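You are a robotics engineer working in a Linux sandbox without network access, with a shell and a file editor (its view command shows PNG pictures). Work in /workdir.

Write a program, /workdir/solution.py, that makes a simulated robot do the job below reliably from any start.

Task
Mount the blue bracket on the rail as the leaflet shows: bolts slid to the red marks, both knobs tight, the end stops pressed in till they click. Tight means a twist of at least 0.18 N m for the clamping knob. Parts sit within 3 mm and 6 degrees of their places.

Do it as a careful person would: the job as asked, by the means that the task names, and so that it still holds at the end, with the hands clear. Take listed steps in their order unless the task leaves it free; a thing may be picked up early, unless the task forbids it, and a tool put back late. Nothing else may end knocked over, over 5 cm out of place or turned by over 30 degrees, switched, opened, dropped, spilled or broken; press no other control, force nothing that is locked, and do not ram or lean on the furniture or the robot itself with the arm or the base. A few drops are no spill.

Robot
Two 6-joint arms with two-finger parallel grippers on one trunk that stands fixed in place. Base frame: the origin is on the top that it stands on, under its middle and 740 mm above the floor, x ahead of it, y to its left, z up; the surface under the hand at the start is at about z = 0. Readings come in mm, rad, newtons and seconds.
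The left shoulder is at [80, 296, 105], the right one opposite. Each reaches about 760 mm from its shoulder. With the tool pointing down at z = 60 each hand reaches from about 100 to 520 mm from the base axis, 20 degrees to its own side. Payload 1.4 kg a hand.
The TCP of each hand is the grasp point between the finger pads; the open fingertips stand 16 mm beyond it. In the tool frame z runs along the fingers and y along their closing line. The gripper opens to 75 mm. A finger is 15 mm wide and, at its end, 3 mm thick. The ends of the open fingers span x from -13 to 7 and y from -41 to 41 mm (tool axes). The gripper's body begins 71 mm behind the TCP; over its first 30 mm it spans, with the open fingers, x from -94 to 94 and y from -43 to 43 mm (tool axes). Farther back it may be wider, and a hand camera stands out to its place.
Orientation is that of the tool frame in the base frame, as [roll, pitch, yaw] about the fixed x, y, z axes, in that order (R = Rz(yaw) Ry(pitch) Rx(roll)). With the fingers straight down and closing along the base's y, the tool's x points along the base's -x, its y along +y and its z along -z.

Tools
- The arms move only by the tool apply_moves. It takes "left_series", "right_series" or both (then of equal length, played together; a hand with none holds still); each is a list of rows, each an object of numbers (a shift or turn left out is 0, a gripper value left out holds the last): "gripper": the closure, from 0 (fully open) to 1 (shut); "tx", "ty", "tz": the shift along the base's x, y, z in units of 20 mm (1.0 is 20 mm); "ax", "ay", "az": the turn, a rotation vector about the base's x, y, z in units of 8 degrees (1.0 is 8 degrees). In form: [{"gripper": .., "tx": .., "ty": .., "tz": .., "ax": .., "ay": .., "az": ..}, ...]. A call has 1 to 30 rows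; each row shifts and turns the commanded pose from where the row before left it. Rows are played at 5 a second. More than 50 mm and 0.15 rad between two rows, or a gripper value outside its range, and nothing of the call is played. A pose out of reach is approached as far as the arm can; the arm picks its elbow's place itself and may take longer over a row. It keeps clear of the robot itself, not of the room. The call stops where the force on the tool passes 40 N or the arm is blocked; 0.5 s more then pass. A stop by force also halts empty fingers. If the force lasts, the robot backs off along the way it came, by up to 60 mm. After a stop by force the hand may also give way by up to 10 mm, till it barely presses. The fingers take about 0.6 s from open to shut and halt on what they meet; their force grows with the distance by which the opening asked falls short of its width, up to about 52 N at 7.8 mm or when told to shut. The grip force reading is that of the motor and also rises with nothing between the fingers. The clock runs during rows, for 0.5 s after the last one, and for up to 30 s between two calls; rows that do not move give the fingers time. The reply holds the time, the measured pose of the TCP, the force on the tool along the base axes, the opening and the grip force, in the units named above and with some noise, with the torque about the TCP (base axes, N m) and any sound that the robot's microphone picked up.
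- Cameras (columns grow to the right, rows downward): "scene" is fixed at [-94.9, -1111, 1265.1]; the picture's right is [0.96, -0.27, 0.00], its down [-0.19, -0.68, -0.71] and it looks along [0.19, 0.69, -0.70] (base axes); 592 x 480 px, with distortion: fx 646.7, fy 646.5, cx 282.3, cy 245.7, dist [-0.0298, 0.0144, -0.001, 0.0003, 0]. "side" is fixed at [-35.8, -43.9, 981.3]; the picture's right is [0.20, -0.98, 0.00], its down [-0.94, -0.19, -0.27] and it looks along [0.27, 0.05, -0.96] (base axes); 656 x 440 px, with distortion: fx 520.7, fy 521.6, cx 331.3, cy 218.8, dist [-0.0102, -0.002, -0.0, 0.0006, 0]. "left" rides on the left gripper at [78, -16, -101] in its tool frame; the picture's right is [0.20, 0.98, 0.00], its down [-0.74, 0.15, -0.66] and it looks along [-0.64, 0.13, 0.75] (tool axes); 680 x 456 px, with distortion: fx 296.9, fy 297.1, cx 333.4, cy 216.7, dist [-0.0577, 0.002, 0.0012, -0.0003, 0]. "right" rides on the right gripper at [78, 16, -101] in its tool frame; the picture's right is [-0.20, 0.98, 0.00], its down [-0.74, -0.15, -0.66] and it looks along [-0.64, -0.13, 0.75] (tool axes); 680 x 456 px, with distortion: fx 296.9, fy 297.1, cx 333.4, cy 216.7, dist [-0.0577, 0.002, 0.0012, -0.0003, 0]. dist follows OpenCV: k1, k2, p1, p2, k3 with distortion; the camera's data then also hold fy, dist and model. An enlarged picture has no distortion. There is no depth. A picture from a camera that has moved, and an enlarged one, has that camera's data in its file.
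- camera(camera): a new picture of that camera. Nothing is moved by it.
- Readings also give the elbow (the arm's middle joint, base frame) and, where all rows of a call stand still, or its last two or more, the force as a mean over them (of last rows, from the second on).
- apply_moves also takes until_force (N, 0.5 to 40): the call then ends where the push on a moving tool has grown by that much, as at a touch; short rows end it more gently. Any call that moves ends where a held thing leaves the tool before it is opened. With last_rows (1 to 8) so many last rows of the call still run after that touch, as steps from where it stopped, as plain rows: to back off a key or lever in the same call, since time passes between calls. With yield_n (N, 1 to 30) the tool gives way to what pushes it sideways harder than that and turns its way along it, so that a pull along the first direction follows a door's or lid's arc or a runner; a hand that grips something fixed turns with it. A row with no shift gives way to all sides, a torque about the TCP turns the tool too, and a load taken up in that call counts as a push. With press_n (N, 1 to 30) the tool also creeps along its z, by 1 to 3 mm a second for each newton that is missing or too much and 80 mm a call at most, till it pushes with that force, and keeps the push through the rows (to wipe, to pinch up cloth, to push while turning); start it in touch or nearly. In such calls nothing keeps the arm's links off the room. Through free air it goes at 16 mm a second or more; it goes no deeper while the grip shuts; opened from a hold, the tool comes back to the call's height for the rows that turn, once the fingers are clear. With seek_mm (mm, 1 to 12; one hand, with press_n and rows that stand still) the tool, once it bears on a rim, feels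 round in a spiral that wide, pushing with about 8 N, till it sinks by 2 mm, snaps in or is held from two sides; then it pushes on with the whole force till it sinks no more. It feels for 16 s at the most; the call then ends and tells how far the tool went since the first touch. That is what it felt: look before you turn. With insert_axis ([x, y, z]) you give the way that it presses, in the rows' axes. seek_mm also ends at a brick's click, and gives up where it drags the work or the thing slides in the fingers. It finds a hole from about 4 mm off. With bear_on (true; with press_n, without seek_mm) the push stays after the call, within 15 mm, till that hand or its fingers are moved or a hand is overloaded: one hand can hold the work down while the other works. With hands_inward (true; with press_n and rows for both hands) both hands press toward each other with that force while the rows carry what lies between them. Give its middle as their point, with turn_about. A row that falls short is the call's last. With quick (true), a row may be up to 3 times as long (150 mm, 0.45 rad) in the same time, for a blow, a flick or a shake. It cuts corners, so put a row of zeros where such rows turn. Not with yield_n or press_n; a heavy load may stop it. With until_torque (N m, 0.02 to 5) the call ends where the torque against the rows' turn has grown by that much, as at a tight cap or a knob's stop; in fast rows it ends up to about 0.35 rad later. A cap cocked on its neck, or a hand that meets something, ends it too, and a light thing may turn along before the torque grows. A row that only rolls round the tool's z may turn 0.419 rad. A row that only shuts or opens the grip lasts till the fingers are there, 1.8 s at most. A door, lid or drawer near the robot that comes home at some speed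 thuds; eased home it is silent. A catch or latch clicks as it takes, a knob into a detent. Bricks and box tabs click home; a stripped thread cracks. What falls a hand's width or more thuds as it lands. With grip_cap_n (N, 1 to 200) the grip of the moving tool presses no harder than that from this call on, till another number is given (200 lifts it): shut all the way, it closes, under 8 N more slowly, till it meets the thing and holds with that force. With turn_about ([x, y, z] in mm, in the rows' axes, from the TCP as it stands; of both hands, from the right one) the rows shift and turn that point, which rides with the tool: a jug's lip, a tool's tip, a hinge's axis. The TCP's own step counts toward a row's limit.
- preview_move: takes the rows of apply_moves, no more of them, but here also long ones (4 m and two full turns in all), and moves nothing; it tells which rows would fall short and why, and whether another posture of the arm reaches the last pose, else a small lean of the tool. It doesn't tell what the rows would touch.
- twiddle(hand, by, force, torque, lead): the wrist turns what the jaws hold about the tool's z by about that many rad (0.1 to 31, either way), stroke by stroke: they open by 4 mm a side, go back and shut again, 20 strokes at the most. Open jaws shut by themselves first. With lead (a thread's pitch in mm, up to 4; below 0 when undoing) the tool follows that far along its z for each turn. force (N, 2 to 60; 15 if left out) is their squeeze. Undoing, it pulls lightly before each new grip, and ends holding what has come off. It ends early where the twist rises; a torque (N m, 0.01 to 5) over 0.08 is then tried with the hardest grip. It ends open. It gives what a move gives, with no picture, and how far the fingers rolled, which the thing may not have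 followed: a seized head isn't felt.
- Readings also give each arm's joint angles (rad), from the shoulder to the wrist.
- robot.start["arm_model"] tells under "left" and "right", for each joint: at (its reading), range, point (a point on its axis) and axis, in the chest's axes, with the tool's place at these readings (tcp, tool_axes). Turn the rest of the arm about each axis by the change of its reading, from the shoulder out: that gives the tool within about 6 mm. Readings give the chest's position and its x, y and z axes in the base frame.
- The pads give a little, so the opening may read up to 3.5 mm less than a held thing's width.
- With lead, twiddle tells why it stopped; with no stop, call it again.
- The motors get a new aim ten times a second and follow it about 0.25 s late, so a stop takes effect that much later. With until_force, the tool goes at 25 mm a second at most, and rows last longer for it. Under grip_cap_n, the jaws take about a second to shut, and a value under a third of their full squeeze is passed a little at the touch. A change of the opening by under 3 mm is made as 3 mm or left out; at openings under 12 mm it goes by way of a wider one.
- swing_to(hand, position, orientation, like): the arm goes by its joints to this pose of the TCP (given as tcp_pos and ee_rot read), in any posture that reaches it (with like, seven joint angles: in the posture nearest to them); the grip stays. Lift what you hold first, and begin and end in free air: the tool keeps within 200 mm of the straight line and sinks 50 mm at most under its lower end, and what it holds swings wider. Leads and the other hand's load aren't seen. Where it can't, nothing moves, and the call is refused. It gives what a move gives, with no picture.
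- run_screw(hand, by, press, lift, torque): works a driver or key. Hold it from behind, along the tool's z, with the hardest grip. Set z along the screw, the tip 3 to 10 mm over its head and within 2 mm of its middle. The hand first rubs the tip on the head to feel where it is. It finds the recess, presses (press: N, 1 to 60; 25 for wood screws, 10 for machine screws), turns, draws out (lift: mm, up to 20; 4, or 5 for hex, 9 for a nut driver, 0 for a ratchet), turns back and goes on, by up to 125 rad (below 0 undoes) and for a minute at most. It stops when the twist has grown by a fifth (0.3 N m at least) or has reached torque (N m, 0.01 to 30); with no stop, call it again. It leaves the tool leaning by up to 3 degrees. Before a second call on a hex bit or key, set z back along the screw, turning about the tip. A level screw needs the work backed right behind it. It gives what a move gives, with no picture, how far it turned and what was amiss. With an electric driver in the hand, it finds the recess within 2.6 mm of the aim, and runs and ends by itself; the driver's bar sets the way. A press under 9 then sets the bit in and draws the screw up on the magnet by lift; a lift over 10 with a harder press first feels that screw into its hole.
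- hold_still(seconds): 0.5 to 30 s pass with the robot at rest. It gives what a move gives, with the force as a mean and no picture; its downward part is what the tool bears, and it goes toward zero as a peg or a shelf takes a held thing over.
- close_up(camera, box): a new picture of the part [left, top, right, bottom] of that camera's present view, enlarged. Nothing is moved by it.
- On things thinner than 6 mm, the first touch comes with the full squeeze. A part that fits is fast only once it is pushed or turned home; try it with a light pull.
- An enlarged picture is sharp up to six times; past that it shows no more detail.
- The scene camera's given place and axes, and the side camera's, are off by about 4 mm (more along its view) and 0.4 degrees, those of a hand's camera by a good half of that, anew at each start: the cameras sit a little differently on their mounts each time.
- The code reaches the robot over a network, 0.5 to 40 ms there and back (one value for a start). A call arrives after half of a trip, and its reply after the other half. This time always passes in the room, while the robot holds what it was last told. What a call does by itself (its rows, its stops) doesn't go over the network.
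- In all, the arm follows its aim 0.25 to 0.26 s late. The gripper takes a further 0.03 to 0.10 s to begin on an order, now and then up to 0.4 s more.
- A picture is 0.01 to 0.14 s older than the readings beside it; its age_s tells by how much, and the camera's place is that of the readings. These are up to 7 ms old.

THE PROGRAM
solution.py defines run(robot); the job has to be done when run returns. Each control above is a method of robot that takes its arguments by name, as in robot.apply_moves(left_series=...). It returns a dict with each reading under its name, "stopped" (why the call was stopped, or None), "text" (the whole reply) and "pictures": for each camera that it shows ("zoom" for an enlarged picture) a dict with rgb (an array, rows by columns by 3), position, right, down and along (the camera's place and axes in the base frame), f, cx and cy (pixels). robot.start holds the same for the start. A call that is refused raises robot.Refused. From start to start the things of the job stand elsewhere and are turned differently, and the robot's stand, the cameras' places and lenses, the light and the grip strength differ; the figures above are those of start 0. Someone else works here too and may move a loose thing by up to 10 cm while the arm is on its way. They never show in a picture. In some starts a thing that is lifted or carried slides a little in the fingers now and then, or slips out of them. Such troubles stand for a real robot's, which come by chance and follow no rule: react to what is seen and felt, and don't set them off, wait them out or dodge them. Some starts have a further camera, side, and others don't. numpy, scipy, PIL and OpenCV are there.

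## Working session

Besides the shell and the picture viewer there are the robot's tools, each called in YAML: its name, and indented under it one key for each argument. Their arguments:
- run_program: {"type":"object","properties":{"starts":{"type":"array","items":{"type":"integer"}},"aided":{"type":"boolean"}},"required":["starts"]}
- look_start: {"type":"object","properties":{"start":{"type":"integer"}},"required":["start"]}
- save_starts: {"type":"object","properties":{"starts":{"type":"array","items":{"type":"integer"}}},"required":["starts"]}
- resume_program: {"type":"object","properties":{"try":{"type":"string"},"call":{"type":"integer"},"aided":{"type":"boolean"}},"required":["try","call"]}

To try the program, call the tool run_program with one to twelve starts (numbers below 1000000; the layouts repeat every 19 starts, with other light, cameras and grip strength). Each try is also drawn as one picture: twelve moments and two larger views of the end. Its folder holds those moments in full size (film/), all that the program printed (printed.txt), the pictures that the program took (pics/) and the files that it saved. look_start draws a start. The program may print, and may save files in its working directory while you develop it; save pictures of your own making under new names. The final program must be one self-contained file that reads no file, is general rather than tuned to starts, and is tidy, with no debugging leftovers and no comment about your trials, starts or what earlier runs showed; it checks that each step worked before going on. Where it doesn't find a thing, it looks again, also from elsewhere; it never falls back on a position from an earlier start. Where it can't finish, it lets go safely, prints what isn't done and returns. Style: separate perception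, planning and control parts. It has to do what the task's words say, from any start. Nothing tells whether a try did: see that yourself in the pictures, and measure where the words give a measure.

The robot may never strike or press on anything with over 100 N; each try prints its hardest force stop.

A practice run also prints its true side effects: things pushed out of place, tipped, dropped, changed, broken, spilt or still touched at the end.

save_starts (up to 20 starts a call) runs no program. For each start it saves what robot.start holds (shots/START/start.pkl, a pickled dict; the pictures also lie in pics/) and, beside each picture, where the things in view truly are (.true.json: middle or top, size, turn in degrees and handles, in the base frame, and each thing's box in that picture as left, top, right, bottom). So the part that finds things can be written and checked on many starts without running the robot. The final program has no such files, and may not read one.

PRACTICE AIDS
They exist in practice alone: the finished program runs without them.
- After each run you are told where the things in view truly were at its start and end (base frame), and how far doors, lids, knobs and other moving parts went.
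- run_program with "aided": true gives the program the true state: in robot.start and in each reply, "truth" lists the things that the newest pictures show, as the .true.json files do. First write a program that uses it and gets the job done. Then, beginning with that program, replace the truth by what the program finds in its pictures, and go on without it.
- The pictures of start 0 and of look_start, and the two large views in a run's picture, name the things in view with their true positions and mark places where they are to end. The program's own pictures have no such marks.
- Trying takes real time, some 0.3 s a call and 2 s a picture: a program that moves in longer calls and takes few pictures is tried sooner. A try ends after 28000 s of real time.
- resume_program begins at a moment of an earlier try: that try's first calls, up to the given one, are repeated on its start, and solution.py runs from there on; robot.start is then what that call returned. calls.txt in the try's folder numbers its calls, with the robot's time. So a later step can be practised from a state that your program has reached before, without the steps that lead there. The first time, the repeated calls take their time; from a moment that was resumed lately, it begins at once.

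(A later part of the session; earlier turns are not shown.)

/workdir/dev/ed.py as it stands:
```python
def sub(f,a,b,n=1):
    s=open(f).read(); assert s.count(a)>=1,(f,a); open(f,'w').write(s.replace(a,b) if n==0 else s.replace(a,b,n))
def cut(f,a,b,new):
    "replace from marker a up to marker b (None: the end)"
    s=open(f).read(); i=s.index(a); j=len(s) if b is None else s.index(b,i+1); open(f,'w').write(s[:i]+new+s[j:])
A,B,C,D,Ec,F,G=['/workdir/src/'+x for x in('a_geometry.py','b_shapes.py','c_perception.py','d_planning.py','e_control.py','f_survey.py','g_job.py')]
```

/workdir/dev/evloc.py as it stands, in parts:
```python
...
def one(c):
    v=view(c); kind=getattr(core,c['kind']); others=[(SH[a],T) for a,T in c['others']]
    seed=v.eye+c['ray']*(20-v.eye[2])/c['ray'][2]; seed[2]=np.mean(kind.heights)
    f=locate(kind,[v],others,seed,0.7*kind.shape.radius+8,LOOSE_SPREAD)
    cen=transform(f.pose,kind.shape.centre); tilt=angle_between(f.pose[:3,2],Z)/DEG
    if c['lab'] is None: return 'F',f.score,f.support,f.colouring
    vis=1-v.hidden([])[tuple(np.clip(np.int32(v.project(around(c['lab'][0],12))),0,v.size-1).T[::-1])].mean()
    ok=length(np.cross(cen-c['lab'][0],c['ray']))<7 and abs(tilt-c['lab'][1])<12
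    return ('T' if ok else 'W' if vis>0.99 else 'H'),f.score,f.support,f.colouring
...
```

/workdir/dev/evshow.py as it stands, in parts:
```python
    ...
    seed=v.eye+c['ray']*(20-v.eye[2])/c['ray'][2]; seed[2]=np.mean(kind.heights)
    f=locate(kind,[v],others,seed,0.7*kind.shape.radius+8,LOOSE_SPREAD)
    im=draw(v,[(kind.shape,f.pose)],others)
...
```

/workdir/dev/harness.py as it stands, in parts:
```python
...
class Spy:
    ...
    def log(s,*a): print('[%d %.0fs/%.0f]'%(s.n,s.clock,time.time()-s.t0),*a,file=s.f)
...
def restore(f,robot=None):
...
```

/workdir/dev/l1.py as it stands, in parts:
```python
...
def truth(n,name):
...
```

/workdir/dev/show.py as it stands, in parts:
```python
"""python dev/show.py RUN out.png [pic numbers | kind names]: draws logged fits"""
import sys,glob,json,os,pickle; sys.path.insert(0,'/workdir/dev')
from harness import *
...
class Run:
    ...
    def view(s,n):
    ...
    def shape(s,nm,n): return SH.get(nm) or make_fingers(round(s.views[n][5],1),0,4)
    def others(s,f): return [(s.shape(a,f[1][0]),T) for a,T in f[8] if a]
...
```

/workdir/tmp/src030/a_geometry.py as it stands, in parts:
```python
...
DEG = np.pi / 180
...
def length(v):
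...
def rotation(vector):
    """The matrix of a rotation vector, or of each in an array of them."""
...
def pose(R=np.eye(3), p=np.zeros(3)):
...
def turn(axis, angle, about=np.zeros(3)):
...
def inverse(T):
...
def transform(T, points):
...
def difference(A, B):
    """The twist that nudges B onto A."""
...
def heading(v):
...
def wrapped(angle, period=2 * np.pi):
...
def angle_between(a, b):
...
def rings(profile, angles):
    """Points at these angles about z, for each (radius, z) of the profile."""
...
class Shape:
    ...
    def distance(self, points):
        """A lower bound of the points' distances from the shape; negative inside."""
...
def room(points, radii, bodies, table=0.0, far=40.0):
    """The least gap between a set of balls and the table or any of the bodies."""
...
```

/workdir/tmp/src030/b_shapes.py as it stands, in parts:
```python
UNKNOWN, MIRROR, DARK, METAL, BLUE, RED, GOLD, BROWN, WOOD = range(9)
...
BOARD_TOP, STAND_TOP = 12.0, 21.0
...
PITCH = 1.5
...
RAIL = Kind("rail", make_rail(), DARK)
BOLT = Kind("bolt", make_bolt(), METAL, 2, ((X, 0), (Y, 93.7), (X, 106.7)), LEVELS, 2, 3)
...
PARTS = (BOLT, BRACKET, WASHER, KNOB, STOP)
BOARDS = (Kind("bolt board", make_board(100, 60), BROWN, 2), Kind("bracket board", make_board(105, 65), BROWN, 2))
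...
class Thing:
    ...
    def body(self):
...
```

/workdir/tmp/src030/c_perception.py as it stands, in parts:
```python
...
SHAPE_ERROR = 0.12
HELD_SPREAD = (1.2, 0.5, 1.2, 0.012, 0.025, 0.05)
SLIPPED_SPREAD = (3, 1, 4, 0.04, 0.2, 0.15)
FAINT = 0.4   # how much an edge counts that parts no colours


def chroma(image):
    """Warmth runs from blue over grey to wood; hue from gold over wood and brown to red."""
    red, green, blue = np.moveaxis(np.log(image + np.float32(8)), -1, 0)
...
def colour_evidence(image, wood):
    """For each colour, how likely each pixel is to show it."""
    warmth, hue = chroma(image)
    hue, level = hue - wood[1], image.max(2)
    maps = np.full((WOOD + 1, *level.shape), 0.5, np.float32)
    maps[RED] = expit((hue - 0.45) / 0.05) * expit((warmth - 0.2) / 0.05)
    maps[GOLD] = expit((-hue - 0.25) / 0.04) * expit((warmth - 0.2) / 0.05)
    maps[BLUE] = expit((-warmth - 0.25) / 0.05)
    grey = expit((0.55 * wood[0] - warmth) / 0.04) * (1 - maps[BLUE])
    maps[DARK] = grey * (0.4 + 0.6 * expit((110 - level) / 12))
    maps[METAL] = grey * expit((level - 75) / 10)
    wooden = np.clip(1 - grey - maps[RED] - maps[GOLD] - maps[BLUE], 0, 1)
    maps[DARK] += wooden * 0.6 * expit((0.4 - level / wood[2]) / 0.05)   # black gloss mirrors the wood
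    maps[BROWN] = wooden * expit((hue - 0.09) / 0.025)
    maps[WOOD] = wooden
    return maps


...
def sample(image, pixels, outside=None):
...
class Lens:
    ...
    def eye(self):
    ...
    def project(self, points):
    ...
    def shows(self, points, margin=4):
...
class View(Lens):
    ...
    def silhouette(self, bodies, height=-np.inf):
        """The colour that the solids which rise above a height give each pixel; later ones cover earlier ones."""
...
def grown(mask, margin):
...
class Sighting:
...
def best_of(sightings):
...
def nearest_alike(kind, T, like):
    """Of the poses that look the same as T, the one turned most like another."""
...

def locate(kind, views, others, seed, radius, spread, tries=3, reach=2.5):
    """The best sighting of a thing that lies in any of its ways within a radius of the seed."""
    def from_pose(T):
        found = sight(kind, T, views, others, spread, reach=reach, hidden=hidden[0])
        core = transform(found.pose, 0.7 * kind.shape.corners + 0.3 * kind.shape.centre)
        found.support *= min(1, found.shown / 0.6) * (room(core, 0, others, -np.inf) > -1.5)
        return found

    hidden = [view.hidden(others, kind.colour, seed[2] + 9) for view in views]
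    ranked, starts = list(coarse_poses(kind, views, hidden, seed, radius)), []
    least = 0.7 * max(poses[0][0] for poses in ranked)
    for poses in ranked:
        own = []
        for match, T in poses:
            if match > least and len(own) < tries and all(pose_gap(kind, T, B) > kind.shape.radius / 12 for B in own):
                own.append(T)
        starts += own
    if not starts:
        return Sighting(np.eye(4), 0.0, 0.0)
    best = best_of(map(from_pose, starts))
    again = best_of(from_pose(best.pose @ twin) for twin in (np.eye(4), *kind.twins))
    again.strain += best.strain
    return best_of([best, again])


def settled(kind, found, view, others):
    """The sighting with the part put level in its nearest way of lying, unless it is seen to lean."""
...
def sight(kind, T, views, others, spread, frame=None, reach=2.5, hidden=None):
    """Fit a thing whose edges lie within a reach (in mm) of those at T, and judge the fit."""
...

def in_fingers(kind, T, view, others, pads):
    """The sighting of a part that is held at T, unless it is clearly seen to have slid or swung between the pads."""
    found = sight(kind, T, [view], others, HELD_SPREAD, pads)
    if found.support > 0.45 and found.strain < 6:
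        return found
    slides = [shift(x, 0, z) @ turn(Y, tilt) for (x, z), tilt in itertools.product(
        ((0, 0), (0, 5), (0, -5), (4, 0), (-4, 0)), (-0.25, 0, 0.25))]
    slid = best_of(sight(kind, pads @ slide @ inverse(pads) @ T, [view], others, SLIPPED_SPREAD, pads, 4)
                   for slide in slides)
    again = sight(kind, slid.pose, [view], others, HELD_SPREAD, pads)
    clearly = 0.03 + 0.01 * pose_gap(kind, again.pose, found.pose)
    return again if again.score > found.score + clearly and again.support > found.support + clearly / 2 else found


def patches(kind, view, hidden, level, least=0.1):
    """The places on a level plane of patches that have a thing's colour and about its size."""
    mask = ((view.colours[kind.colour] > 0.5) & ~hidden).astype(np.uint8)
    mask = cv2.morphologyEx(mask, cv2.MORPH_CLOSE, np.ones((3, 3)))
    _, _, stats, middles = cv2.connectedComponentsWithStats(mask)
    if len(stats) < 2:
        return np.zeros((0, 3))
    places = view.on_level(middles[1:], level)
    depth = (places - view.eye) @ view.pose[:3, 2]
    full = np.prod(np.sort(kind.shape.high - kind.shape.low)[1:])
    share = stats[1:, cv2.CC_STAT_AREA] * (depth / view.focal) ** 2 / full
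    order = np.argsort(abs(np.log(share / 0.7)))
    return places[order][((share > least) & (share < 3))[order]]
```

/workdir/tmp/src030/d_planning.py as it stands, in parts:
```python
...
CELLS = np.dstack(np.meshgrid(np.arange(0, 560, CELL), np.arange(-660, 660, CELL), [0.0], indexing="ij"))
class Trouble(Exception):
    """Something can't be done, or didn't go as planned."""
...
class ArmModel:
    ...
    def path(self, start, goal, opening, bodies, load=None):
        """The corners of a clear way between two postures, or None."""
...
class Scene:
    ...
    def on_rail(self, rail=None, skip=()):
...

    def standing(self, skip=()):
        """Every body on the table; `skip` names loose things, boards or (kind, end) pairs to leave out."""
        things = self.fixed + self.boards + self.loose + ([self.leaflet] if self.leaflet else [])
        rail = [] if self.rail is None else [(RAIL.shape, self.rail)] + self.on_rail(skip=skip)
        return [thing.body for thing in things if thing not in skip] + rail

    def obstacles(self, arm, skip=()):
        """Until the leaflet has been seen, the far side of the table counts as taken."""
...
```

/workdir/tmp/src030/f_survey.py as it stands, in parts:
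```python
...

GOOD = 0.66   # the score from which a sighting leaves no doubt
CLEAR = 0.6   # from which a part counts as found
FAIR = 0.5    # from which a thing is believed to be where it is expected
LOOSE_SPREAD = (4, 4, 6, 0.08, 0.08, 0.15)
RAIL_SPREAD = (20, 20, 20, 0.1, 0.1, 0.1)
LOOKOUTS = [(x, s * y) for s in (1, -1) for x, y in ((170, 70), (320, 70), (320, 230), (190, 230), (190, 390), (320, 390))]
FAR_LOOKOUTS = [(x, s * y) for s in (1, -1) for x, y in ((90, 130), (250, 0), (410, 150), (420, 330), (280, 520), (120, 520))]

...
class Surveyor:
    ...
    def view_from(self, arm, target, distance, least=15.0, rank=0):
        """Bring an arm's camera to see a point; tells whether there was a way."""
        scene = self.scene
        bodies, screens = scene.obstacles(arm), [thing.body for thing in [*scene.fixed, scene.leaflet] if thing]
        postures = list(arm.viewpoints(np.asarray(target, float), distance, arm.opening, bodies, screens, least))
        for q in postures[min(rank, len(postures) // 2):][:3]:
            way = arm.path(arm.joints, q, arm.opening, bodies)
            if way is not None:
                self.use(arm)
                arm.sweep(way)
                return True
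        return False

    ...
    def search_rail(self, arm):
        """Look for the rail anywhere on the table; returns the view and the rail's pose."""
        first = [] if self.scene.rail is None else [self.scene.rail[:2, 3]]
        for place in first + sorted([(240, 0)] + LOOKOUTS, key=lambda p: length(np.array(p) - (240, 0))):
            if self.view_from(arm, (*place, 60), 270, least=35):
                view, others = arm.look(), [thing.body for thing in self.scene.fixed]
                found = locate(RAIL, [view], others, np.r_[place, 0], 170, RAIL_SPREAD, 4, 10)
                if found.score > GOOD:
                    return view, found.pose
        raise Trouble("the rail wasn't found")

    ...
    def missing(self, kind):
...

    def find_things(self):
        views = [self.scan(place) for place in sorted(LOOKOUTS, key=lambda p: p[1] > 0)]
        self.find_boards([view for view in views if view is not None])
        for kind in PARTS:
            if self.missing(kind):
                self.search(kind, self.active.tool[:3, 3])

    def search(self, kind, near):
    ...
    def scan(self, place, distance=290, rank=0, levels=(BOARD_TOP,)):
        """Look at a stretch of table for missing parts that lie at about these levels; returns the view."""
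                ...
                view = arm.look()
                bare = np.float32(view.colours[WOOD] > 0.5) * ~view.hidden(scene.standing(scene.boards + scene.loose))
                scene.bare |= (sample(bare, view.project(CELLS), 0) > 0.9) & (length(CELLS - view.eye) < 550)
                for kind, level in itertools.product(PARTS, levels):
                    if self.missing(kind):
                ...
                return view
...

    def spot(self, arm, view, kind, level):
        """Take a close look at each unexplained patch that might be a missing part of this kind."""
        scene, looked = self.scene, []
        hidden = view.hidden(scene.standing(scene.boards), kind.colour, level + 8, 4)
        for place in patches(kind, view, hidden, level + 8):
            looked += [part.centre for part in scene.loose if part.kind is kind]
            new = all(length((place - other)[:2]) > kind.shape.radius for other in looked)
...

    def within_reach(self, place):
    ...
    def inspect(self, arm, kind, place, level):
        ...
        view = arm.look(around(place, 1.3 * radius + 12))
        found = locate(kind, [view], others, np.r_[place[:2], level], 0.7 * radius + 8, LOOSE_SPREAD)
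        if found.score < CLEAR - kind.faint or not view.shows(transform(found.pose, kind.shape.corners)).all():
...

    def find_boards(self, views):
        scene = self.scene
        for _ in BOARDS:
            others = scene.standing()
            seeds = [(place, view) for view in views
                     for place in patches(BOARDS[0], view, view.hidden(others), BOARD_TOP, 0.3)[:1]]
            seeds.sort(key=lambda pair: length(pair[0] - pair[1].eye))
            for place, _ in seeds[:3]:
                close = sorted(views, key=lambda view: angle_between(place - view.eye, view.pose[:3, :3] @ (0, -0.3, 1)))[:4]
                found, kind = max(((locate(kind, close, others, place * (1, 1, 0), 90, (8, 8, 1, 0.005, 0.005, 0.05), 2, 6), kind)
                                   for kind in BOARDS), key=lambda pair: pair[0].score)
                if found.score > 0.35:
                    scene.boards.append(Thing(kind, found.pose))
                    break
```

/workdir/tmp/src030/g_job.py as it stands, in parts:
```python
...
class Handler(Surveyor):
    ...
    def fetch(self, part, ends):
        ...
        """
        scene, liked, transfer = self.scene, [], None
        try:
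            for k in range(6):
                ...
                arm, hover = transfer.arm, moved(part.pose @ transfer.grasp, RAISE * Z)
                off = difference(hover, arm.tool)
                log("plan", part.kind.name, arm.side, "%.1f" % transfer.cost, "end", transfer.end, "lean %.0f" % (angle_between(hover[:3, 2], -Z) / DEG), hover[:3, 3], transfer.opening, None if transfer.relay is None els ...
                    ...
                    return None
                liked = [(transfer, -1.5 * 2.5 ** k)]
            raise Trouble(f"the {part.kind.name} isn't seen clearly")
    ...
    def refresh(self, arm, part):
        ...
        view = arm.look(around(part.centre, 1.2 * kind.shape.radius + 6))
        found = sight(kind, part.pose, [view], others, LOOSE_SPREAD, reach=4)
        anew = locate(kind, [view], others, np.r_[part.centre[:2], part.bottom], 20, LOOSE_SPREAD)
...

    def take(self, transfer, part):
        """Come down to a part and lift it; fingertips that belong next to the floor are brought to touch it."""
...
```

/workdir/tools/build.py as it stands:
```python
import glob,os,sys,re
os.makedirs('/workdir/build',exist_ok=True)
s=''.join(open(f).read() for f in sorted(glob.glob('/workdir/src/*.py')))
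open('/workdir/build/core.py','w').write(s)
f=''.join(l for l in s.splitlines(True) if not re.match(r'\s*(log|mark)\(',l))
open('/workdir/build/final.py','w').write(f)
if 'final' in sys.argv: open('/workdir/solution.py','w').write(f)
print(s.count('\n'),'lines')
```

View /workdir/tmp/a.png

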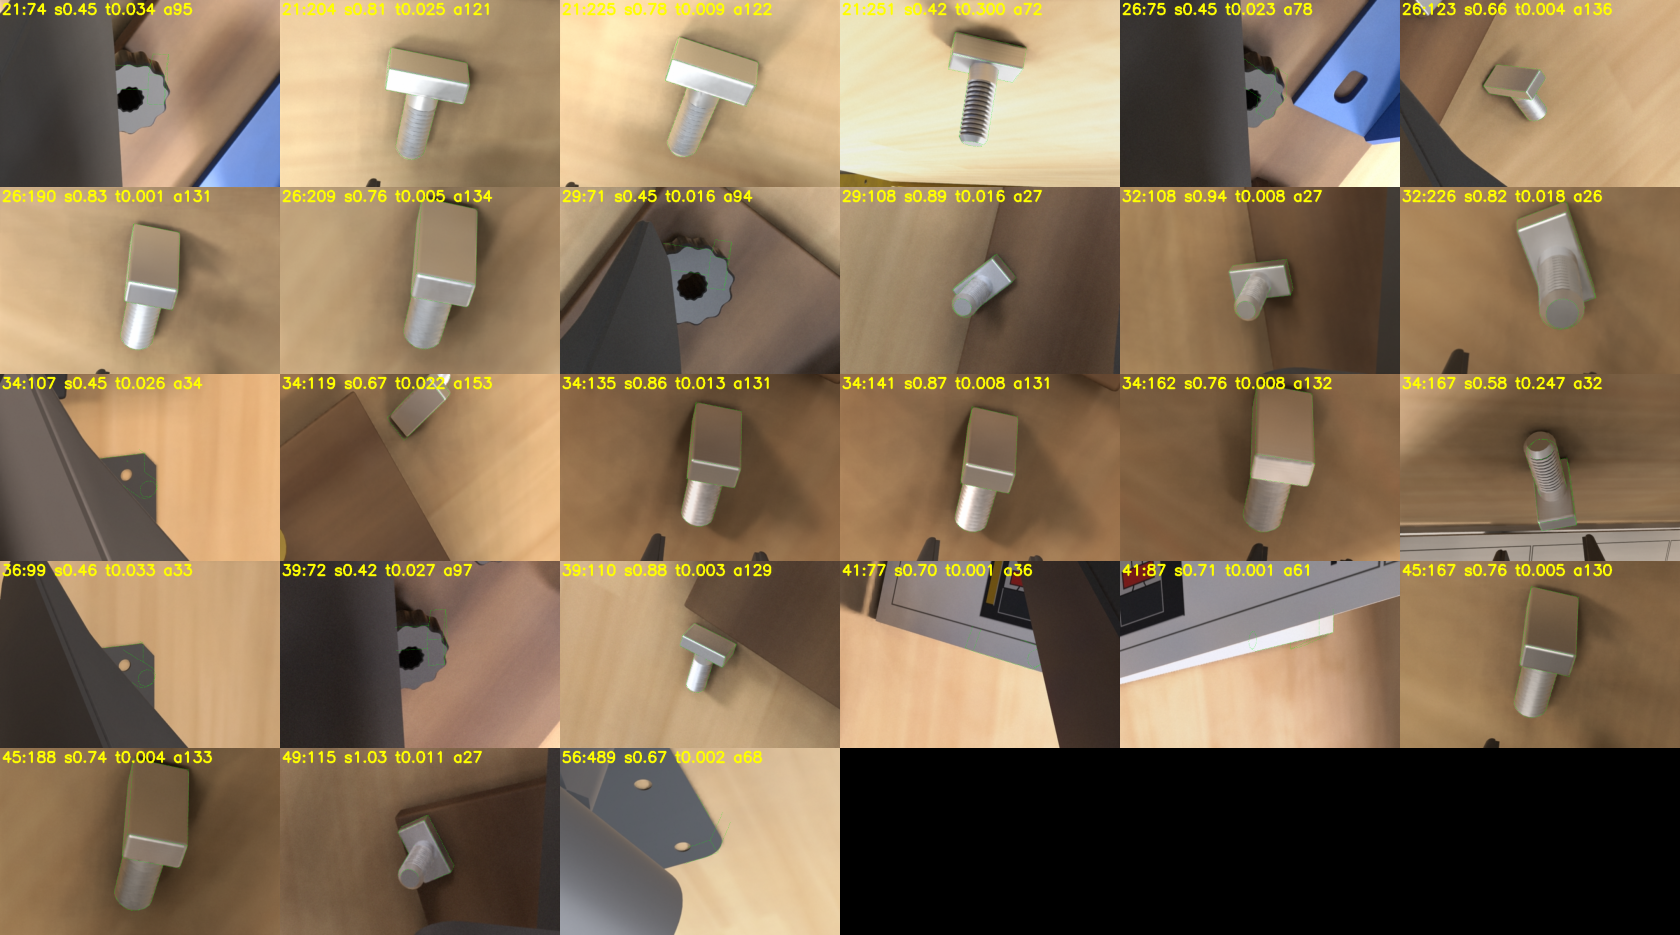

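```bash
cd /workdir && cat > tmp/e.py <<'EOF'
import sys; sys.path.insert(0,'/workdir/dev')
from ed import *
sub(C,"maps[BROWN] = wooden * expit((hue - 0.09) / 0.025)","maps[BROWN] = wooden * expit((hue - 0.07) / 0.025)")
sub(C,"""HELD_SPREAD =""","""LOOSE_SPREAD = (4, 4, 6, 0.08, 0.08, 0.15)
LEANING_SPREAD = (4, 4, 6, 0.2, 0.2, 0.2)
HELD_SPREAD =""")
sub(C,"""FAINT = 0.4   # how much an edge counts that parts no colours
""","""FAINT = 0.4    # how much an edge counts that parts no colours
GOOD = 0.66    # the score from which a sighting leaves no doubt
CLEAR = 0.6    # from which a part counts as found
FAIR = 0.5     # from which a thing is believed to be where it is expected
""")
cut(F,"GOOD = 0.66","RAIL_SPREAD","")
sub(C,'''def in_fingers(''','''def leaning(kind, found, view, others):
    """The sighting of a part, or a clearly better one in which it leans on something."""
    centre = transform(found.pose, kind.shape.centre)
    hidden = view.hidden(others, kind.colour, centre[2])
    axes = rotation(np.outer(np.arange(0, 360, 45) * DEG + heading(found.pose[:3, 2]), Z)) @ X
    starts = [turn(axis, tilt * DEG, centre) @ found.pose for axis in axes for tilt in (17, 32, 50)]
    best = best_of(sight(kind, T, [view], others, LEANING_SPREAD, reach=4, hidden=hidden) for T in starts)
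    best = sight(kind, best.pose, [view], others, LOOSE_SPREAD, hidden=hidden)
    return best if best.support > found.support + 0.08 and best.score > found.score + 0.06 else found


def thread_evidence(T, view):
    """How clearly the stripes of a thread show along the shank of a bolt at T, from 0 to 1."""
    heights, facing = np.arange(13, 28, 0.1), heading(transform(inverse(T), view.eye))
    lines = rings([(5, z) for z in heights], facing + np.array([-0.3, 0, 0.3])).reshape(-1, 3, 3)
    level = np.log(sample(view.image, view.project(transform(T, lines))).sum(-1) + 30)
    level = (level - level.mean(0)) * np.hanning(len(heights))[:, None]
    waves = np.exp(2j * np.pi * np.outer(np.linspace(0.75, 1.3, 12) / PITCH, heights))
    return np.interp((4 * abs(waves @ level) / len(heights)).min(1).max(), (0.04, 0.15), (0, 1))


def recognise(kind, view, others, seed, radius, expected=None):
    """The pose of a loose part within a radius of the seed, and its score; an expected pose is tried too."""
    found = locate(kind, [view], others, seed, radius, LOOSE_SPREAD)
    if expected is not None:
        still = sight(kind, expected, [view], others, LOOSE_SPREAD, reach=4)
        found = found if found.score > still.score + 0.03 else still
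    bonus = kind.faint + (0.14 * thread_evidence(found.pose, view) if kind is BOLT else 0)
    if found.score + bonus < FAIR - 0.05:
        return found.pose, found.score
    if found.score < GOOD:
        found = leaning(kind, found, view, others)
    return settled(kind, found, view, others).pose, found.score + bonus


def in_fingers(''')
cut(F,"        found = locate(kind, [view], others, np.r_[place[:2], level]","    def find_boards",'''        T, score = recognise(kind, view, others, np.r_[place[:2], level], 0.7 * radius + 8)
        return T if score > CLEAR and view.shows(transform(T, kind.shape.corners)).all() else None

''')
cut(G,"        found = sight(kind, part.pose, [view], others, LOOSE_SPREAD, reach=4)","    def take(",'''        T, score = recognise(kind, view, others, np.r_[part.centre[:2], part.bottom], 20, part.pose)
        if score < FAIR:
            raise Trouble(f"the {kind.name} isn't where it was")
        part.pose = nearest_alike(kind, T, part.pose)

''')
EOF
python tmp/e.py && python tools/build.py && cat > dev/n1.py <<'EOF'
import sys; sys.path.insert(0,'/workdir/dev')
from show import *
core.log=lambda *a:None
r=Run('030_start56')
for n in (107,113,199,202,219,224,227,231,239,329,332,335,342,353,375,378,381,385):
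    f=[f for f in r.fits if f[0]=='fit' and f[1][0]==n and f[2]=='locate'][0]
    v=r.view(n); others=r.others(f); t=time.time(); c=transform(f[4],BOLT.shape.centre)
    T,s=recognise(BOLT,v,others,np.r_[c[:2],6],20)
    print(n,'%.2f -> %.2f tilt %.0f'%(Sighting(f[4],f[5],f[7],f[6]).score,s,angle_between(T[:3,2],Z)/DEG),transform(T,BOLT.shape.centre),'%.1fs'%(time.time()-t))
EOF
python dev/n1.py
sed -e 's/f=locate(kind,\[v\],others,seed,0.7\*kind.shape.radius+8,LOOSE_SPREAD)/T,s=recognise(kind,v,others,seed,0.7*kind.shape.radius+8); f=Sighting(T,s,0)/' dev/evloc.py > dev/evrec.py
```

```text
2404 lines
107 0.53 -> 0.67 tilt 94 [257.8 158.2   3.5] 1.5s
113 0.51 -> 0.65 tilt 94 [255.8 158.9   5.2] 1.2s
199 0.52 -> 0.66 tilt 107 [345.3 351.3  16.3] 1.7s
202 0.13 -> 0.17 tilt 107 [323.7 372.6  13.6] 0.6s
219 0.51 -> 0.66 tilt 107 [344.3 349.7  12.3] 1.2s
224 0.43 -> 0.71 tilt 76 [340.3 350.7  11.8] 1.1s
227 0.48 -> 0.48 tilt 0 [349.  350.1  15.6] 1.6s
231 0.41 -> 0.40 tilt 97 [342.4 354.   11.6] 0.7s
239 0.48 -> 0.61 tilt 99 [350.6 357.5   7.8] 1.4s
329 0.48 -> 0.62 tilt 107 [348.1 351.7   4.5] 1.2s
332 0.53 -> 0.81 tilt 76 [341.2 352.6  13.1] 1.2s
335 0.44 -> 0.57 tilt 94 [346.2 353.9   5. ] 1.1s
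342 0.44 -> 0.58 tilt 94 [343.6 349.2  12.6] 1.3s
353 0.36 -> 0.57 tilt 85 [345.  359.8  10. ] 1.1s
375 0.43 -> 0.69 tilt 71 [348.5 352.4   2.8] 1.1s
378 0.48 -> 0.69 tilt 76 [340.7 351.4  11.7] 1.5s
381 0.49 -> 0.63 tilt 107 [344.6 349.6  16.3] 1.1s
385 0.49 -> 0.62 tilt 94 [344.5 353.9   8.4] 1.3s
```

```bash
cd /workdir && time python dev/evrec.py BOLT KNOB STOP WASHER BRACKET
```

```text
BOLT T 113 score pct [0.71, 0.79, 0.86, 1.1] 7/7:563=0.59(0.59) 7/7:274=0.61(0.61) 7/15:117=0.65(0.65) 7/7:122=0.66(0.66) 7/7:141=0.68(0.68)
BOLT F 345 score pct [-0.0, 0.06, 0.24, 0.48] 7/13:74=0.98(0.98) 7/7:264=0.87(0.87) 6/3:118=0.78(0.78) 7/13:120=0.70(0.70) 7/7:244=0.69(0.69) 7/18:253=0.68(0.68)
KNOB T 136 score pct [0.66, 0.74, 0.8, 0.91] 7/7:92=0.24(0.24) 7/17:527=0.58(0.58) 6/0:363=0.60(0.60) 6/3:75=0.62(0.62) 7/10:76=0.63(0.63)
KNOB W 3 score pct [0.18, 0.23, 0.28, 0.32] 7/17:697=0.33(0.33) 7/9:765=0.28(0.28) 7/6:84=0.17(0.17)
KNOB H 1 score pct [0.77, 0.77, 0.77, 0.77] 7/6:83=0.77(0.77)
KNOB F 77 score pct [-0.0, 0.0, 0.05, 0.49] 6/3:192=0.60(0.60) 7/2:132=0.51(0.51) 6/3:157=0.51(0.51) 7/9:75=0.50(0.50) 7/7:74=0.49(0.49) 7/2:97=0.31(0.31)
STOP T 50 score pct [0.86, 1.04, 1.08, 1.13] 7/9:1287=0.57(0.57) 7/10:1415=0.81(0.81) 7/1:1304=0.82(0.82) 7/10:1412=0.91(0.91) 7/18:92=0.94(0.94)
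STOP W 3 score pct [0.75, 0.78, 0.81, 1.14] 7/6:1134=1.18(1.18) 7/8:1361=0.81(0.81) 7/10:87=0.75(0.75)
STOP H 2 score pct [0.84, 0.85, 0.85, 0.86] 7/1:84=0.86(0.86) 7/8:79=0.84(0.84)
WASHER T 66 score pct [0.82, 0.87, 0.92, 0.97] 7/12:117=0.75(0.75) 7/1:100=0.76(0.76) 6/0:113=0.77(0.77) 6/4:102=0.82(0.82) 7/18:118=0.82(0.82)
BRACKET T 20 score pct [0.73, 0.86, 1.02, 1.1] 7/6:302=0.57(0.57) 6/5:289=0.74(0.74) 7/10:621=0.79(0.79) 7/1:470=0.82(0.82) 6/5:82=0.85(0.85)
BRACKET F 11 score pct [0.5, 0.67, 0.98, 1.08] 7/2:74=1.09(1.09) 7/9:73=1.08(1.08) 7/17:76=1.06(1.06) 7/13:83=1.01(1.01) 7/6:75=0.99(0.99) 7/10:75=0.98(0.98)
real	5m54.030s
user	11m7.582s
sys	0m0.895s
```

```bash
cd /workdir && sed -i 's/best.support > found.support + 0.08 and best.score > found.score + 0.06/best.support > found.support + 0.05 and best.score > found.score + 0.05/' src/c_perception.py && python tools/build.py && sed -e 's/f=locate(kind,\[v\],others,seed,0.7\*kind.shape.radius+8,LOOSE_SPREAD)/T,s=recognise(kind,v,others,seed,0.7*kind.shape.radius+8); f=Sighting(T,s,0)/' dev/evshow.py > dev/evshow2.py && python dev/evshow2.py tmp/a.png BOLT 7/13:74 7/7:264 6/3:118 7/13:120 7/7:244 7/18:253
```

```text
2404 lines
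```

View /workdir/tmp/a.png

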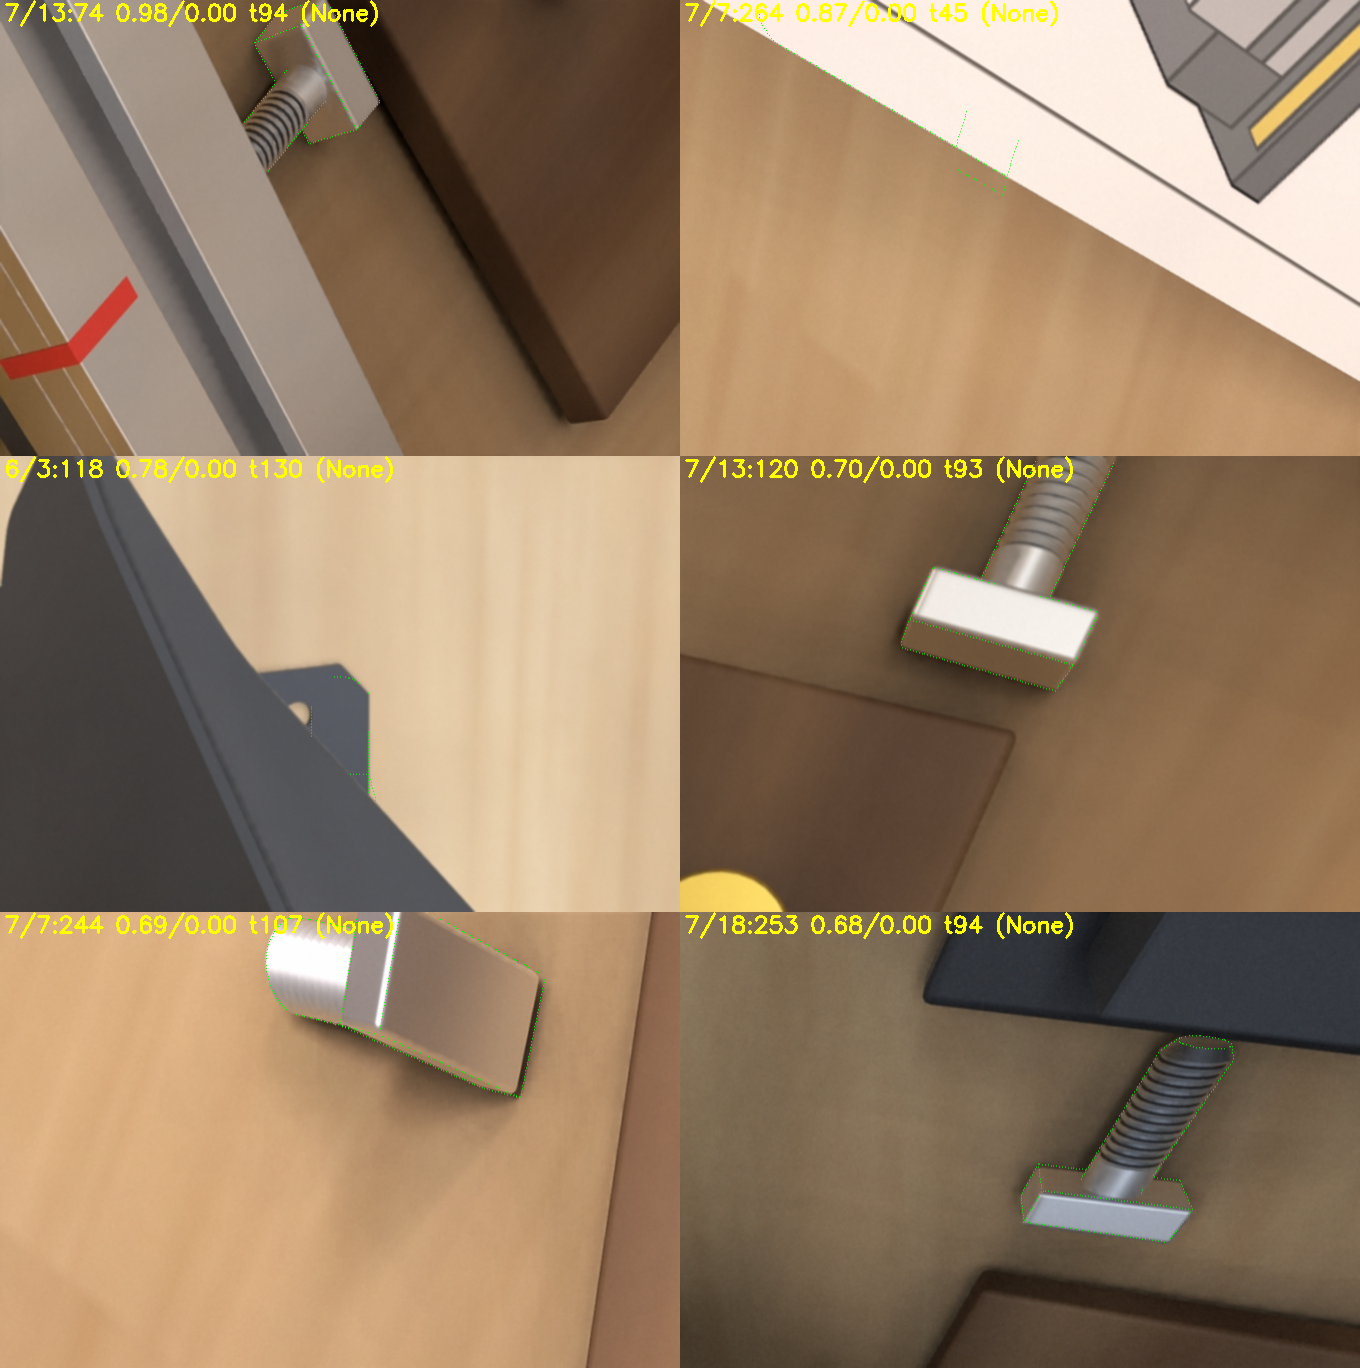

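```bash
cd /workdir && cat > tmp/e.py <<'EOF'
import sys; sys.path.insert(0,'/workdir/dev')
from ed import *
cut(C,"def locate(kind","    hidden = [view.hidden(others, kind.colour, seed[2] + 9)",'''def guessed(kind, T, views, others, spread, reach, hidden):
    """The sighting from a guess at a pose; it counts less if much is hidden, and nothing inside another body."""
    found = sight(kind, T, views, others, spread, reach=reach, hidden=hidden)
    core = transform(found.pose, 0.7 * kind.shape.corners + 0.3 * kind.shape.centre)
    found.support *= min(1, found.shown / 0.6) * (room(core, 0, others, -np.inf) > -1.5)
    return found


def locate(kind, views, others, seed, radius, spread, tries=3, reach=2.5):
    """The best sighting of a thing that lies in any of its ways within a radius of the seed."""
''')
sub(C,"""    best = best_of(map(from_pose, starts))
    again = best_of(from_pose(best.pose @ twin) for twin in (np.eye(4), *kind.twins))
""","""    best = best_of(guessed(kind, T, views, others, spread, reach, hidden[0]) for T in starts)
    twins = best.pose @ np.array([np.eye(4), *kind.twins])
    again = best_of(guessed(kind, T, views, others, spread, reach, hidden[0]) for T in twins)
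""")
sub(C,"""    best = best_of(sight(kind, T, [view], others, LEANING_SPREAD, reach=4, hidden=hidden) for T in starts)
    best = sight(kind, best.pose, [view], others, LOOSE_SPREAD, hidden=hidden)
    return best if best.support > found.support + 0.05 and best.score > found.score + 0.05 else found
""","""    best = best_of(guessed(kind, T, [view], others, LEANING_SPREAD, 4, hidden) for T in starts)
    best = guessed(kind, best.pose, [view], others, LOOSE_SPREAD, 2.5, hidden)
    better = best.support > found.support + 0.05 and best.score > found.score + 0.05
    return best if better and best.shown > 0.8 else found
""")
# furniture
sub(D,'''    def standing(self, skip=()):
        """Every body on the table; `skip` names loose things, boards or (kind, end) pairs to leave out."""
        things = self.fixed + self.boards + self.loose + ([self.leaflet] if self.leaflet else [])
        rail = [] if self.rail is None else [(RAIL.shape, self.rail)] + self.on_rail(skip=skip)
        return [thing.body for thing in things if thing not in skip] + rail
''','''    def furniture(self):
        """The big bodies, which are known only roughly."""
        return [thing.body for thing in (*self.fixed, self.leaflet) if thing]

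    def standing(self, skip=()):
        """Every body on the table; `skip` names loose things, boards or (kind, end) pairs to leave out."""
        rail = [] if self.rail is None else [(RAIL.shape, self.rail)] + self.on_rail(skip=skip)
        return self.furniture() + [thing.body for thing in self.boards + self.loose if thing not in skip] + rail
''')
sub(F,"""        scene = self.scene
        bodies, screens = scene.obstacles(arm), [thing.body for thing in [*scene.fixed, scene.leaflet] if thing]
""","""        bodies, screens = self.scene.obstacles(arm), self.scene.furniture()
""")
sub(F,"[thing.body for thing in self.scene.fixed]","self.scene.furniture()",0)
sub(F,"""        hidden = view.hidden(scene.standing(scene.boards), kind.colour, level + 8, 4)
""","""        hidden = view.hidden(scene.standing(scene.boards), kind.colour, level + 8, 4)
        hidden |= grown(view.silhouette(scene.furniture()), 14)
""")
sub(F,"""                bare = np.float32(view.colours[WOOD] > 0.5) * ~view.hidden(scene.standing(scene.boards + scene.loose))
                scene.bare |= (sample(bare, view.project(CELLS), 0) > 0.9) & (length(CELLS - view.eye) < 550)
""","""                self.note_bare(view)
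""")
sub(F,'''    def spot(self''','''    def note_bare(self, view):
        """Remember where the table is seen to be bare, but for what is known to come and go."""
        scene = self.scene
        bare = (view.colours[WOOD] > 0.5) & (cv2.blur(view.colours[BROWN], (7, 7)) < 0.45)
        bare = np.float32(bare & ~view.hidden(scene.standing(scene.boards + scene.loose)))
        scene.bare |= (sample(bare, view.project(CELLS), 0) > 0.9) & (length(CELLS - view.eye) < 550)

    def spot(self''')
cut(F,"    def find_things(self):","        for kind in PARTS:\n            if self.missing(kind):\n                self.search","""    def find_things(self):
        views = []
        for places, rank in ((sorted(LOOKOUTS, key=lambda place: place[1] > 0), 0), (LOOKOUTS[::-1], 12)):
            if len(self.scene.boards) < len(BOARDS):
                views += filter(None, [self.scan(place, rank=rank) for place in places])
                self.find_boards(views)
""")
cut(F,"    def find_boards(self",None,'''    def find_boards(self, views):
        scene = self.scene
        for _ in BOARDS[len(scene.boards):]:
            others = scene.standing()
            seeds = [(length(place - view.eye), place) for view in views
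                     for place in patches(BOARDS[0], view, view.hidden(others), BOARD_TOP, 0.15)[:1]
                     if self.within_reach(place)]
            for _, place in sorted(seeds, key=lambda seed: seed[0])[:4]:
                board = board_near(place, views, others)
                if board:
                    scene.boards.append(board)
                    break
''')
sub(C,'''def patches(''','''def board_near(place, views, others):
    """The board that the views show near a place, or None."""
    views = sorted(views, key=lambda view: angle_between(place - view.eye, view.pose[:3, :3] @ (0, -0.3, 1)))[:4]
    found = [locate(kind, views, others, place * (1, 1, 0), 90, BOARD_SPREAD, 2, 6) for kind in BOARDS]
    best = int(np.argmax([sighting.score for sighting in found]))
    return Thing(BOARDS[best], found[best].pose) if found[best].score > 0.35 else None


def patches(''')
sub(C,"HELD_SPREAD =","RAIL_SPREAD = (20, 20, 20, 0.1, 0.1, 0.1)\nBOARD_SPREAD = (8, 8, 1, 0.005, 0.005, 0.05)\nHELD_SPREAD =")
sub(F,"RAIL_SPREAD = (20, 20, 20, 0.1, 0.1, 0.1)\n","")
# same plan
sub(G,"""        scene, liked, transfer = self.scene, [], None
""","""        scene, liked, transfer, over = self.scene, [], None, np.eye(4)
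""")
sub(G,"off = difference(hover, arm.tool)","off = difference(hover, over)")
sub(G,"liked = [(transfer, -1.5 * 2.5 ** k)]","liked, over = [(transfer, -1.5 * 2.5 ** k)], hover")
EOF
python tmp/e.py && python tools/build.py && python dev/evshow2.py tmp/a.png BOLT 7/7:264 6/3:118 && cat > dev/b4.py <<'EOF'
import sys; sys.path.insert(0,'/workdir/dev')
from show import *
from l1 import truth
from multiprocessing import Pool
core.log=lambda *a:None
def one(d):
    r=Run(os.path.basename(d)); steps=sorted(int(os.path.basename(f)[4:-4]) for f in glob.glob(d+'/step*.pkl'))
    job=restore(d+'/step%d.pkl'%steps[4]); sc=job.scene; n=int(d.split('start')[1])
    views=[r.view(c[0]) for c in r.calls if c[1]=='camera' and steps[3]<c[0]<=steps[4]]
    old=sc.bare.copy(); sc.boards=[]; sc.bare[:]=False
    for v in views: job.note_bare(v)
    job.find_boards(views); s=''
    for name in('bolt board','bracket board'):
        t=truth(n,name); c=np.array(t['centre'][:2])
        b=min(sc.boards,key=lambda b:length(b.pose[:2,3]-c)); s+=' | %s %s %.1f'%(b.kind.name==name,b.pose[:2,3]-c,wrapped(heading(b.pose[:3,0])-t['yaw']*DEG,np.pi)/DEG)
    on=sum((b.kind.shape.distance(transform(inverse(b.pose),CELLS[sc.bare]+5*Z))<-4).sum() for b in sc.boards)
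    return '%d %d%s bare %d/%d on boards %d'%(n,len(sc.boards),s,sc.bare.sum(),old.sum(),on)
if __name__=='__main__':
    print('\n'.join(Pool(2).map(one,sorted(glob.glob('/workdir/runs/029_*')+glob.glob('/workdir/runs/030_*')))))
EOF
python dev/b4.py; python dev/n1.py
```

```text
2427 lines
21 2 | True [1.  0.6] 0.2 | True [ 2.  -3.1] 0.4 bare 4156/4520 on boards 70
24 2 | True [ 2.2 -1.3] -0.0 | True [ 0.2 -2. ] 0.1 bare 4179/4634 on boards 8
25 2 | True [0.  0.3] 0.2 | True [ 0.6 -3.2] 0.5 bare 4110/4540 on boards 48
26 2 | True [-0.4  3. ] -0.2 | True [-0.  -2.1] 0.0 bare 4393/4780 on boards 54
29 2 | True [2.  1.7] -0.7 | True [ 0.6 -2.4] 0.1 bare 4480/4869 on boards 82
30 2 | True [2.2 0.8] -0.5 | True [-0.  -1.6] 0.4 bare 4199/4659 on boards 35
32 2 | True [0.2 0.3] -0.5 | True [ 1.1 -2.5] 0.1 bare 4261/4747 on boards 17
33 2 | True [0.2 1.4] -0.3 | True [-0.  -1.2] -0.3 bare 4421/4760 on boards 78
34 2 | True [ 0.3 -0.2] 0.1 | True [ 1.  -2.4] 0.5 bare 4435/4823 on boards 59
35 2 | True [0.6 1.3] -0.4 | True [ 1.4 -2.5] 0.1 bare 4257/4696 on boards 51
36 2 | True [1.  1.1] -0.4 | True [ 0.4 -1.3] 0.0 bare 4483/4926 on boards 12
38 2 | True [ 0.7 -0.9] 0.5 | True [ 1.1 -3.7] -0.3 bare 4210/4538 on boards 104
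39 2 | True [-0.1  1.6] -0.1 | True [ 0.8 -2.8] -0.0 bare 4400/4854 on boards 35
41 2 | True [1.7 0.9] 0.6 | True [ 0.6 -2.9] 0.1 bare 3760/4215 on boards 25
42 2 | False [-4.6  3.1] -0.5 | True [-0.7 -2.5] 0.1 bare 4334/4735 on boards 68
43 2 | True [ 0.8 -0.3] 0.1 | True [-0.2 -2.8] -0.2 bare 4297/4761 on boards 26
44 2 | False [3.1 6.3] 0.1 | True [ 1.3 -3.2] 0.1 bare 4072/4495 on boards 73
45 2 | True [-0.8  1.4] -0.4 | True [ 0.2 -2.5] -0.3 bare 4358/4752 on boards 45
46 2 | True [0.7 1.7] 0.5 | True [ 1.7 -2.3] -0.4 bare 4467/4798 on boards 95
47 2 | True [0.1 1.7] 0.2 | True [ 0.5 -2.2] -0.3 bare 4517/4875 on boards 57
48 2 | True [1.7 1.1] -0.9 | True [ 0.9 -1.7] -0.5 bare 4363/4792 on boards 50
49 2 | True [1.8 0.5] -0.4 | True [ 0.6 -1.8] 0.4 bare 4669/5074 on boards 52
50 2 | True [ 0.3 -0.2] -0.2 | True [ 1.6 -2.7] -0.3 bare 4476/4861 on boards 55
56 2 | True [-1.   1.6] -0.3 | True [ 1.4 -2.5] -0.3 bare 4334/4655 on boards 89
107 0.53 -> 0.67 tilt 94 [257.8 158.2   3.5] 1.5s
113 0.51 -> 0.65 tilt 94 [255.8 158.9   5.2] 1.1s
199 0.52 -> 0.72 tilt 76 [343.3 352.1  15.2] 1.7s
202 0.13 -> 0.17 tilt 107 [323.7 372.6  13.6] 0.6s
219 0.51 -> 0.66 tilt 107 [344.3 349.7  12.3] 1.3s
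224 0.43 -> 0.71 tilt 76 [340.3 350.7  11.8] 1.2s
227 0.48 -> 0.48 tilt 0 [349.  350.1  15.6] 1.5s
231 0.41 -> 0.40 tilt 97 [342.4 354.   11.6] 0.6s
239 0.48 -> 0.61 tilt 99 [350.6 357.5   7.8] 1.3s
329 0.48 -> 0.62 tilt 107 [348.1 351.7   4.5] 1.2s
332 0.53 -> 0.81 tilt 76 [341.2 352.6  13.1] 1.2s
335 0.44 -> 0.57 tilt 94 [346.2 353.9   5. ] 1.2s
342 0.44 -> 0.58 tilt 94 [343.6 349.2  12.6] 1.2s
353 0.36 -> 0.57 tilt 85 [345.  359.8  10. ] 1.2s
375 0.43 -> 0.69 tilt 71 [348.5 352.4   2.8] 1.2s
378 0.48 -> 0.69 tilt 76 [340.7 351.4  11.7] 1.4s
381 0.49 -> 0.63 tilt 107 [344.6 349.6  16.3] 1.3s
385 0.49 -> 0.62 tilt 94 [344.5 353.9   8.4] 1.3s
```

View /workdir/tmp/a.png

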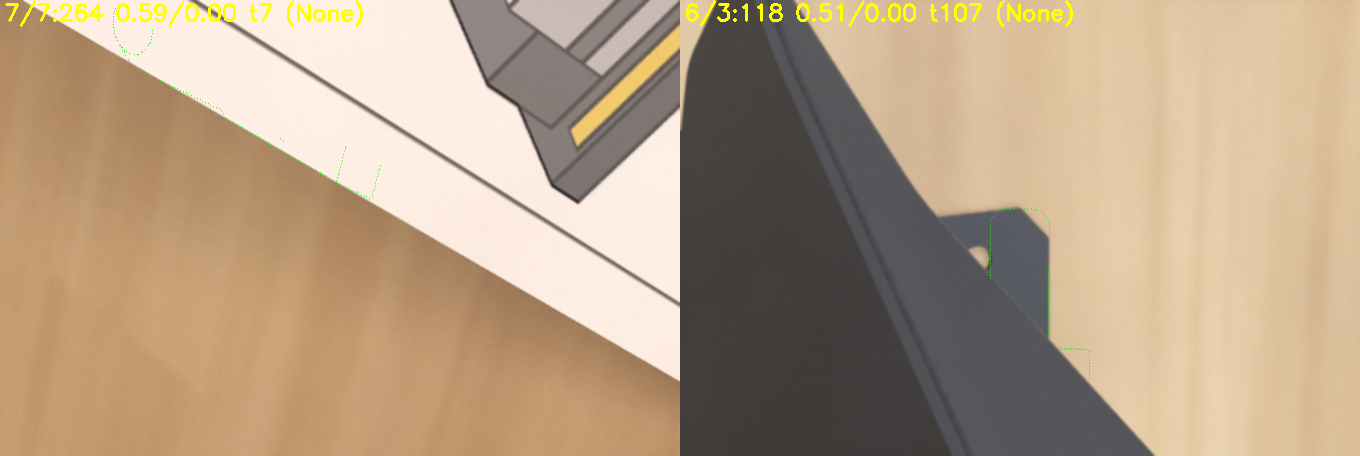

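```bash
cd /workdir && cat dev/lint.py; python dev/lint.py
```

```text
"""undefined/unused names, long lines"""
import ast,sys,builtins,re,symtable
f=sys.argv[1] if len(sys.argv)>1 else '/workdir/build/final.py'; s=open(f).read(); t=ast.parse(s)
top=symtable.symtable(s,f,'exec'); g={x.get_name() for x in top.get_symbols() if x.is_assigned() or x.is_imported() or x.is_namespace()}
def walk(tb):
    for x in tb.get_symbols():
        n=x.get_name()
        if x.is_referenced() and x.is_global() and n not in g and not hasattr(builtins,n): print('undefined',n,tb.get_name())
        if tb.get_type()=='function' and x.is_local() and not x.is_referenced() and not n.startswith(('_','.')) and n!='self' and not any(n in [y.get_name() for y in c.get_symbols() if y.is_free()] for c in tb.get_children()): print('unused local',n,tb.get_name())
    for c in tb.get_children(): walk(c)
walk(top)
for n in g:
    if len(re.findall(r'\b%s\b'%n,s))<2 and n!='run': print('unused global',n)
defs={n.name for n in ast.walk(t) if isinstance(n,ast.FunctionDef)}
for n in defs:
    if len(re.findall(r'\b%s\b'%n,s))<2 and not n.startswith('__') and n!='run': print('unused def',n)
stored={n.attr for n in ast.walk(t) if isinstance(n,ast.Attribute) and isinstance(n.ctx,ast.Store)}|defs|{n.target.id for n in ast.walk(t) if isinstance(n,ast.AnnAssign)}|{'STEP'}
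for n in ast.walk(t):
    if isinstance(n,ast.Attribute) and isinstance(n.value,ast.Name) and n.value.id in('self','arm','scene','screw','view','part','kind','transfer') and n.attr not in stored: print('attr?',n.value.id,n.attr,n.lineno)
print('long lines',[i+1 for i,l in enumerate(s.split('\n')) if len(l)>120])
unused local radius rounded_box
unused local inner rounded_box
unused local k rounded_box
unused local angles rings
unused local grow lathe
unused local outline prism
unused local points distance
unused local corner make_bracket
unused local hole make_bracket
unused local lobes make_knob
unused local profile make_knob
unused local opening make_fingers
unused local s make_fingers
unused local others fit
unused local faint edge_directions
unused local others board_near
unused local half both_fingers
unused local skip on_rail
unused local foot grounded
unused local outside grounded
unused local kind __init__
unused local place plan_turning
unused local route plan_slide
unused local kind resting_poses
unused local end plan_transfer
unused local kind relay_costs
unused local b relay_costs
unused local k genexpr
unused local step slide
unused local at sweep
unused local robot __init__
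unused local bodies calibrate_arms
unused local target calibrate_arms
unused local rank find_things
unused local scene scan
long lines [1649, 1650, 1959, 1987, 2230]
```

```bash
cd /workdir && sed -n '1649,1650p;1959p;1987p;2230p' build/final.py; grep -n "def scan" -A16 src/f_survey.py
```

```text
LOOKOUTS = [(x, s * y) for s in (1, -1) for x, y in ((170, 70), (320, 70), (320, 230), (190, 230), (190, 390), (320, 390))]
FAR_LOOKOUTS = [(x, s * y) for s in (1, -1) for x, y in ((90, 130), (250, 0), (410, 150), (420, 330), (280, 520), (120, 520))]
        found = sight(RAIL, scene.rail, [arm.look()], scene.on_rail() + arm.load(), (2, 2, 2, 0.008, 0.008, 0.01), reach=4)
            if length(arm.tool[:3, 3] - part.centre) < 80 if rank is None else self.view_from(arm, part.centre, 170, rank=rank):
            scene.mounted[KNOB, end] = shift(felt - screw.bias * turned, 0, height) @ flattened(pose(knob[:3, :3])) @ turn(Z, turned)
145:    def scan(self, place, distance=290, rank=0, levels=(BOARD_TOP,)):
146-        """Look at a stretch of table for missing parts that lie at about these levels; returns the view."""
147-        scene, target = self.scene, np.r_[place, 20.0]
148-        for arm in self.nearest_arms(target):
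149-            if self.view_from(arm, target, distance, rank=rank):
150-                view = arm.look()
151-                self.note_bare(view)
152-                for kind, level in itertools.product(PARTS, levels):
153-                    if self.missing(kind):
154-                        self.spot(arm, view, kind, level)
155-                return view
156-        return None
157-
158-    def note_bare(self, view):
159-        """Remember where the table is seen to be bare, but for what is known to come and go."""
160-        scene = self.scene
161-        bare = (view.colours[WOOD] > 0.5) & (cv2.blur(view.colours[BROWN], (7, 7)) < 0.45)
```

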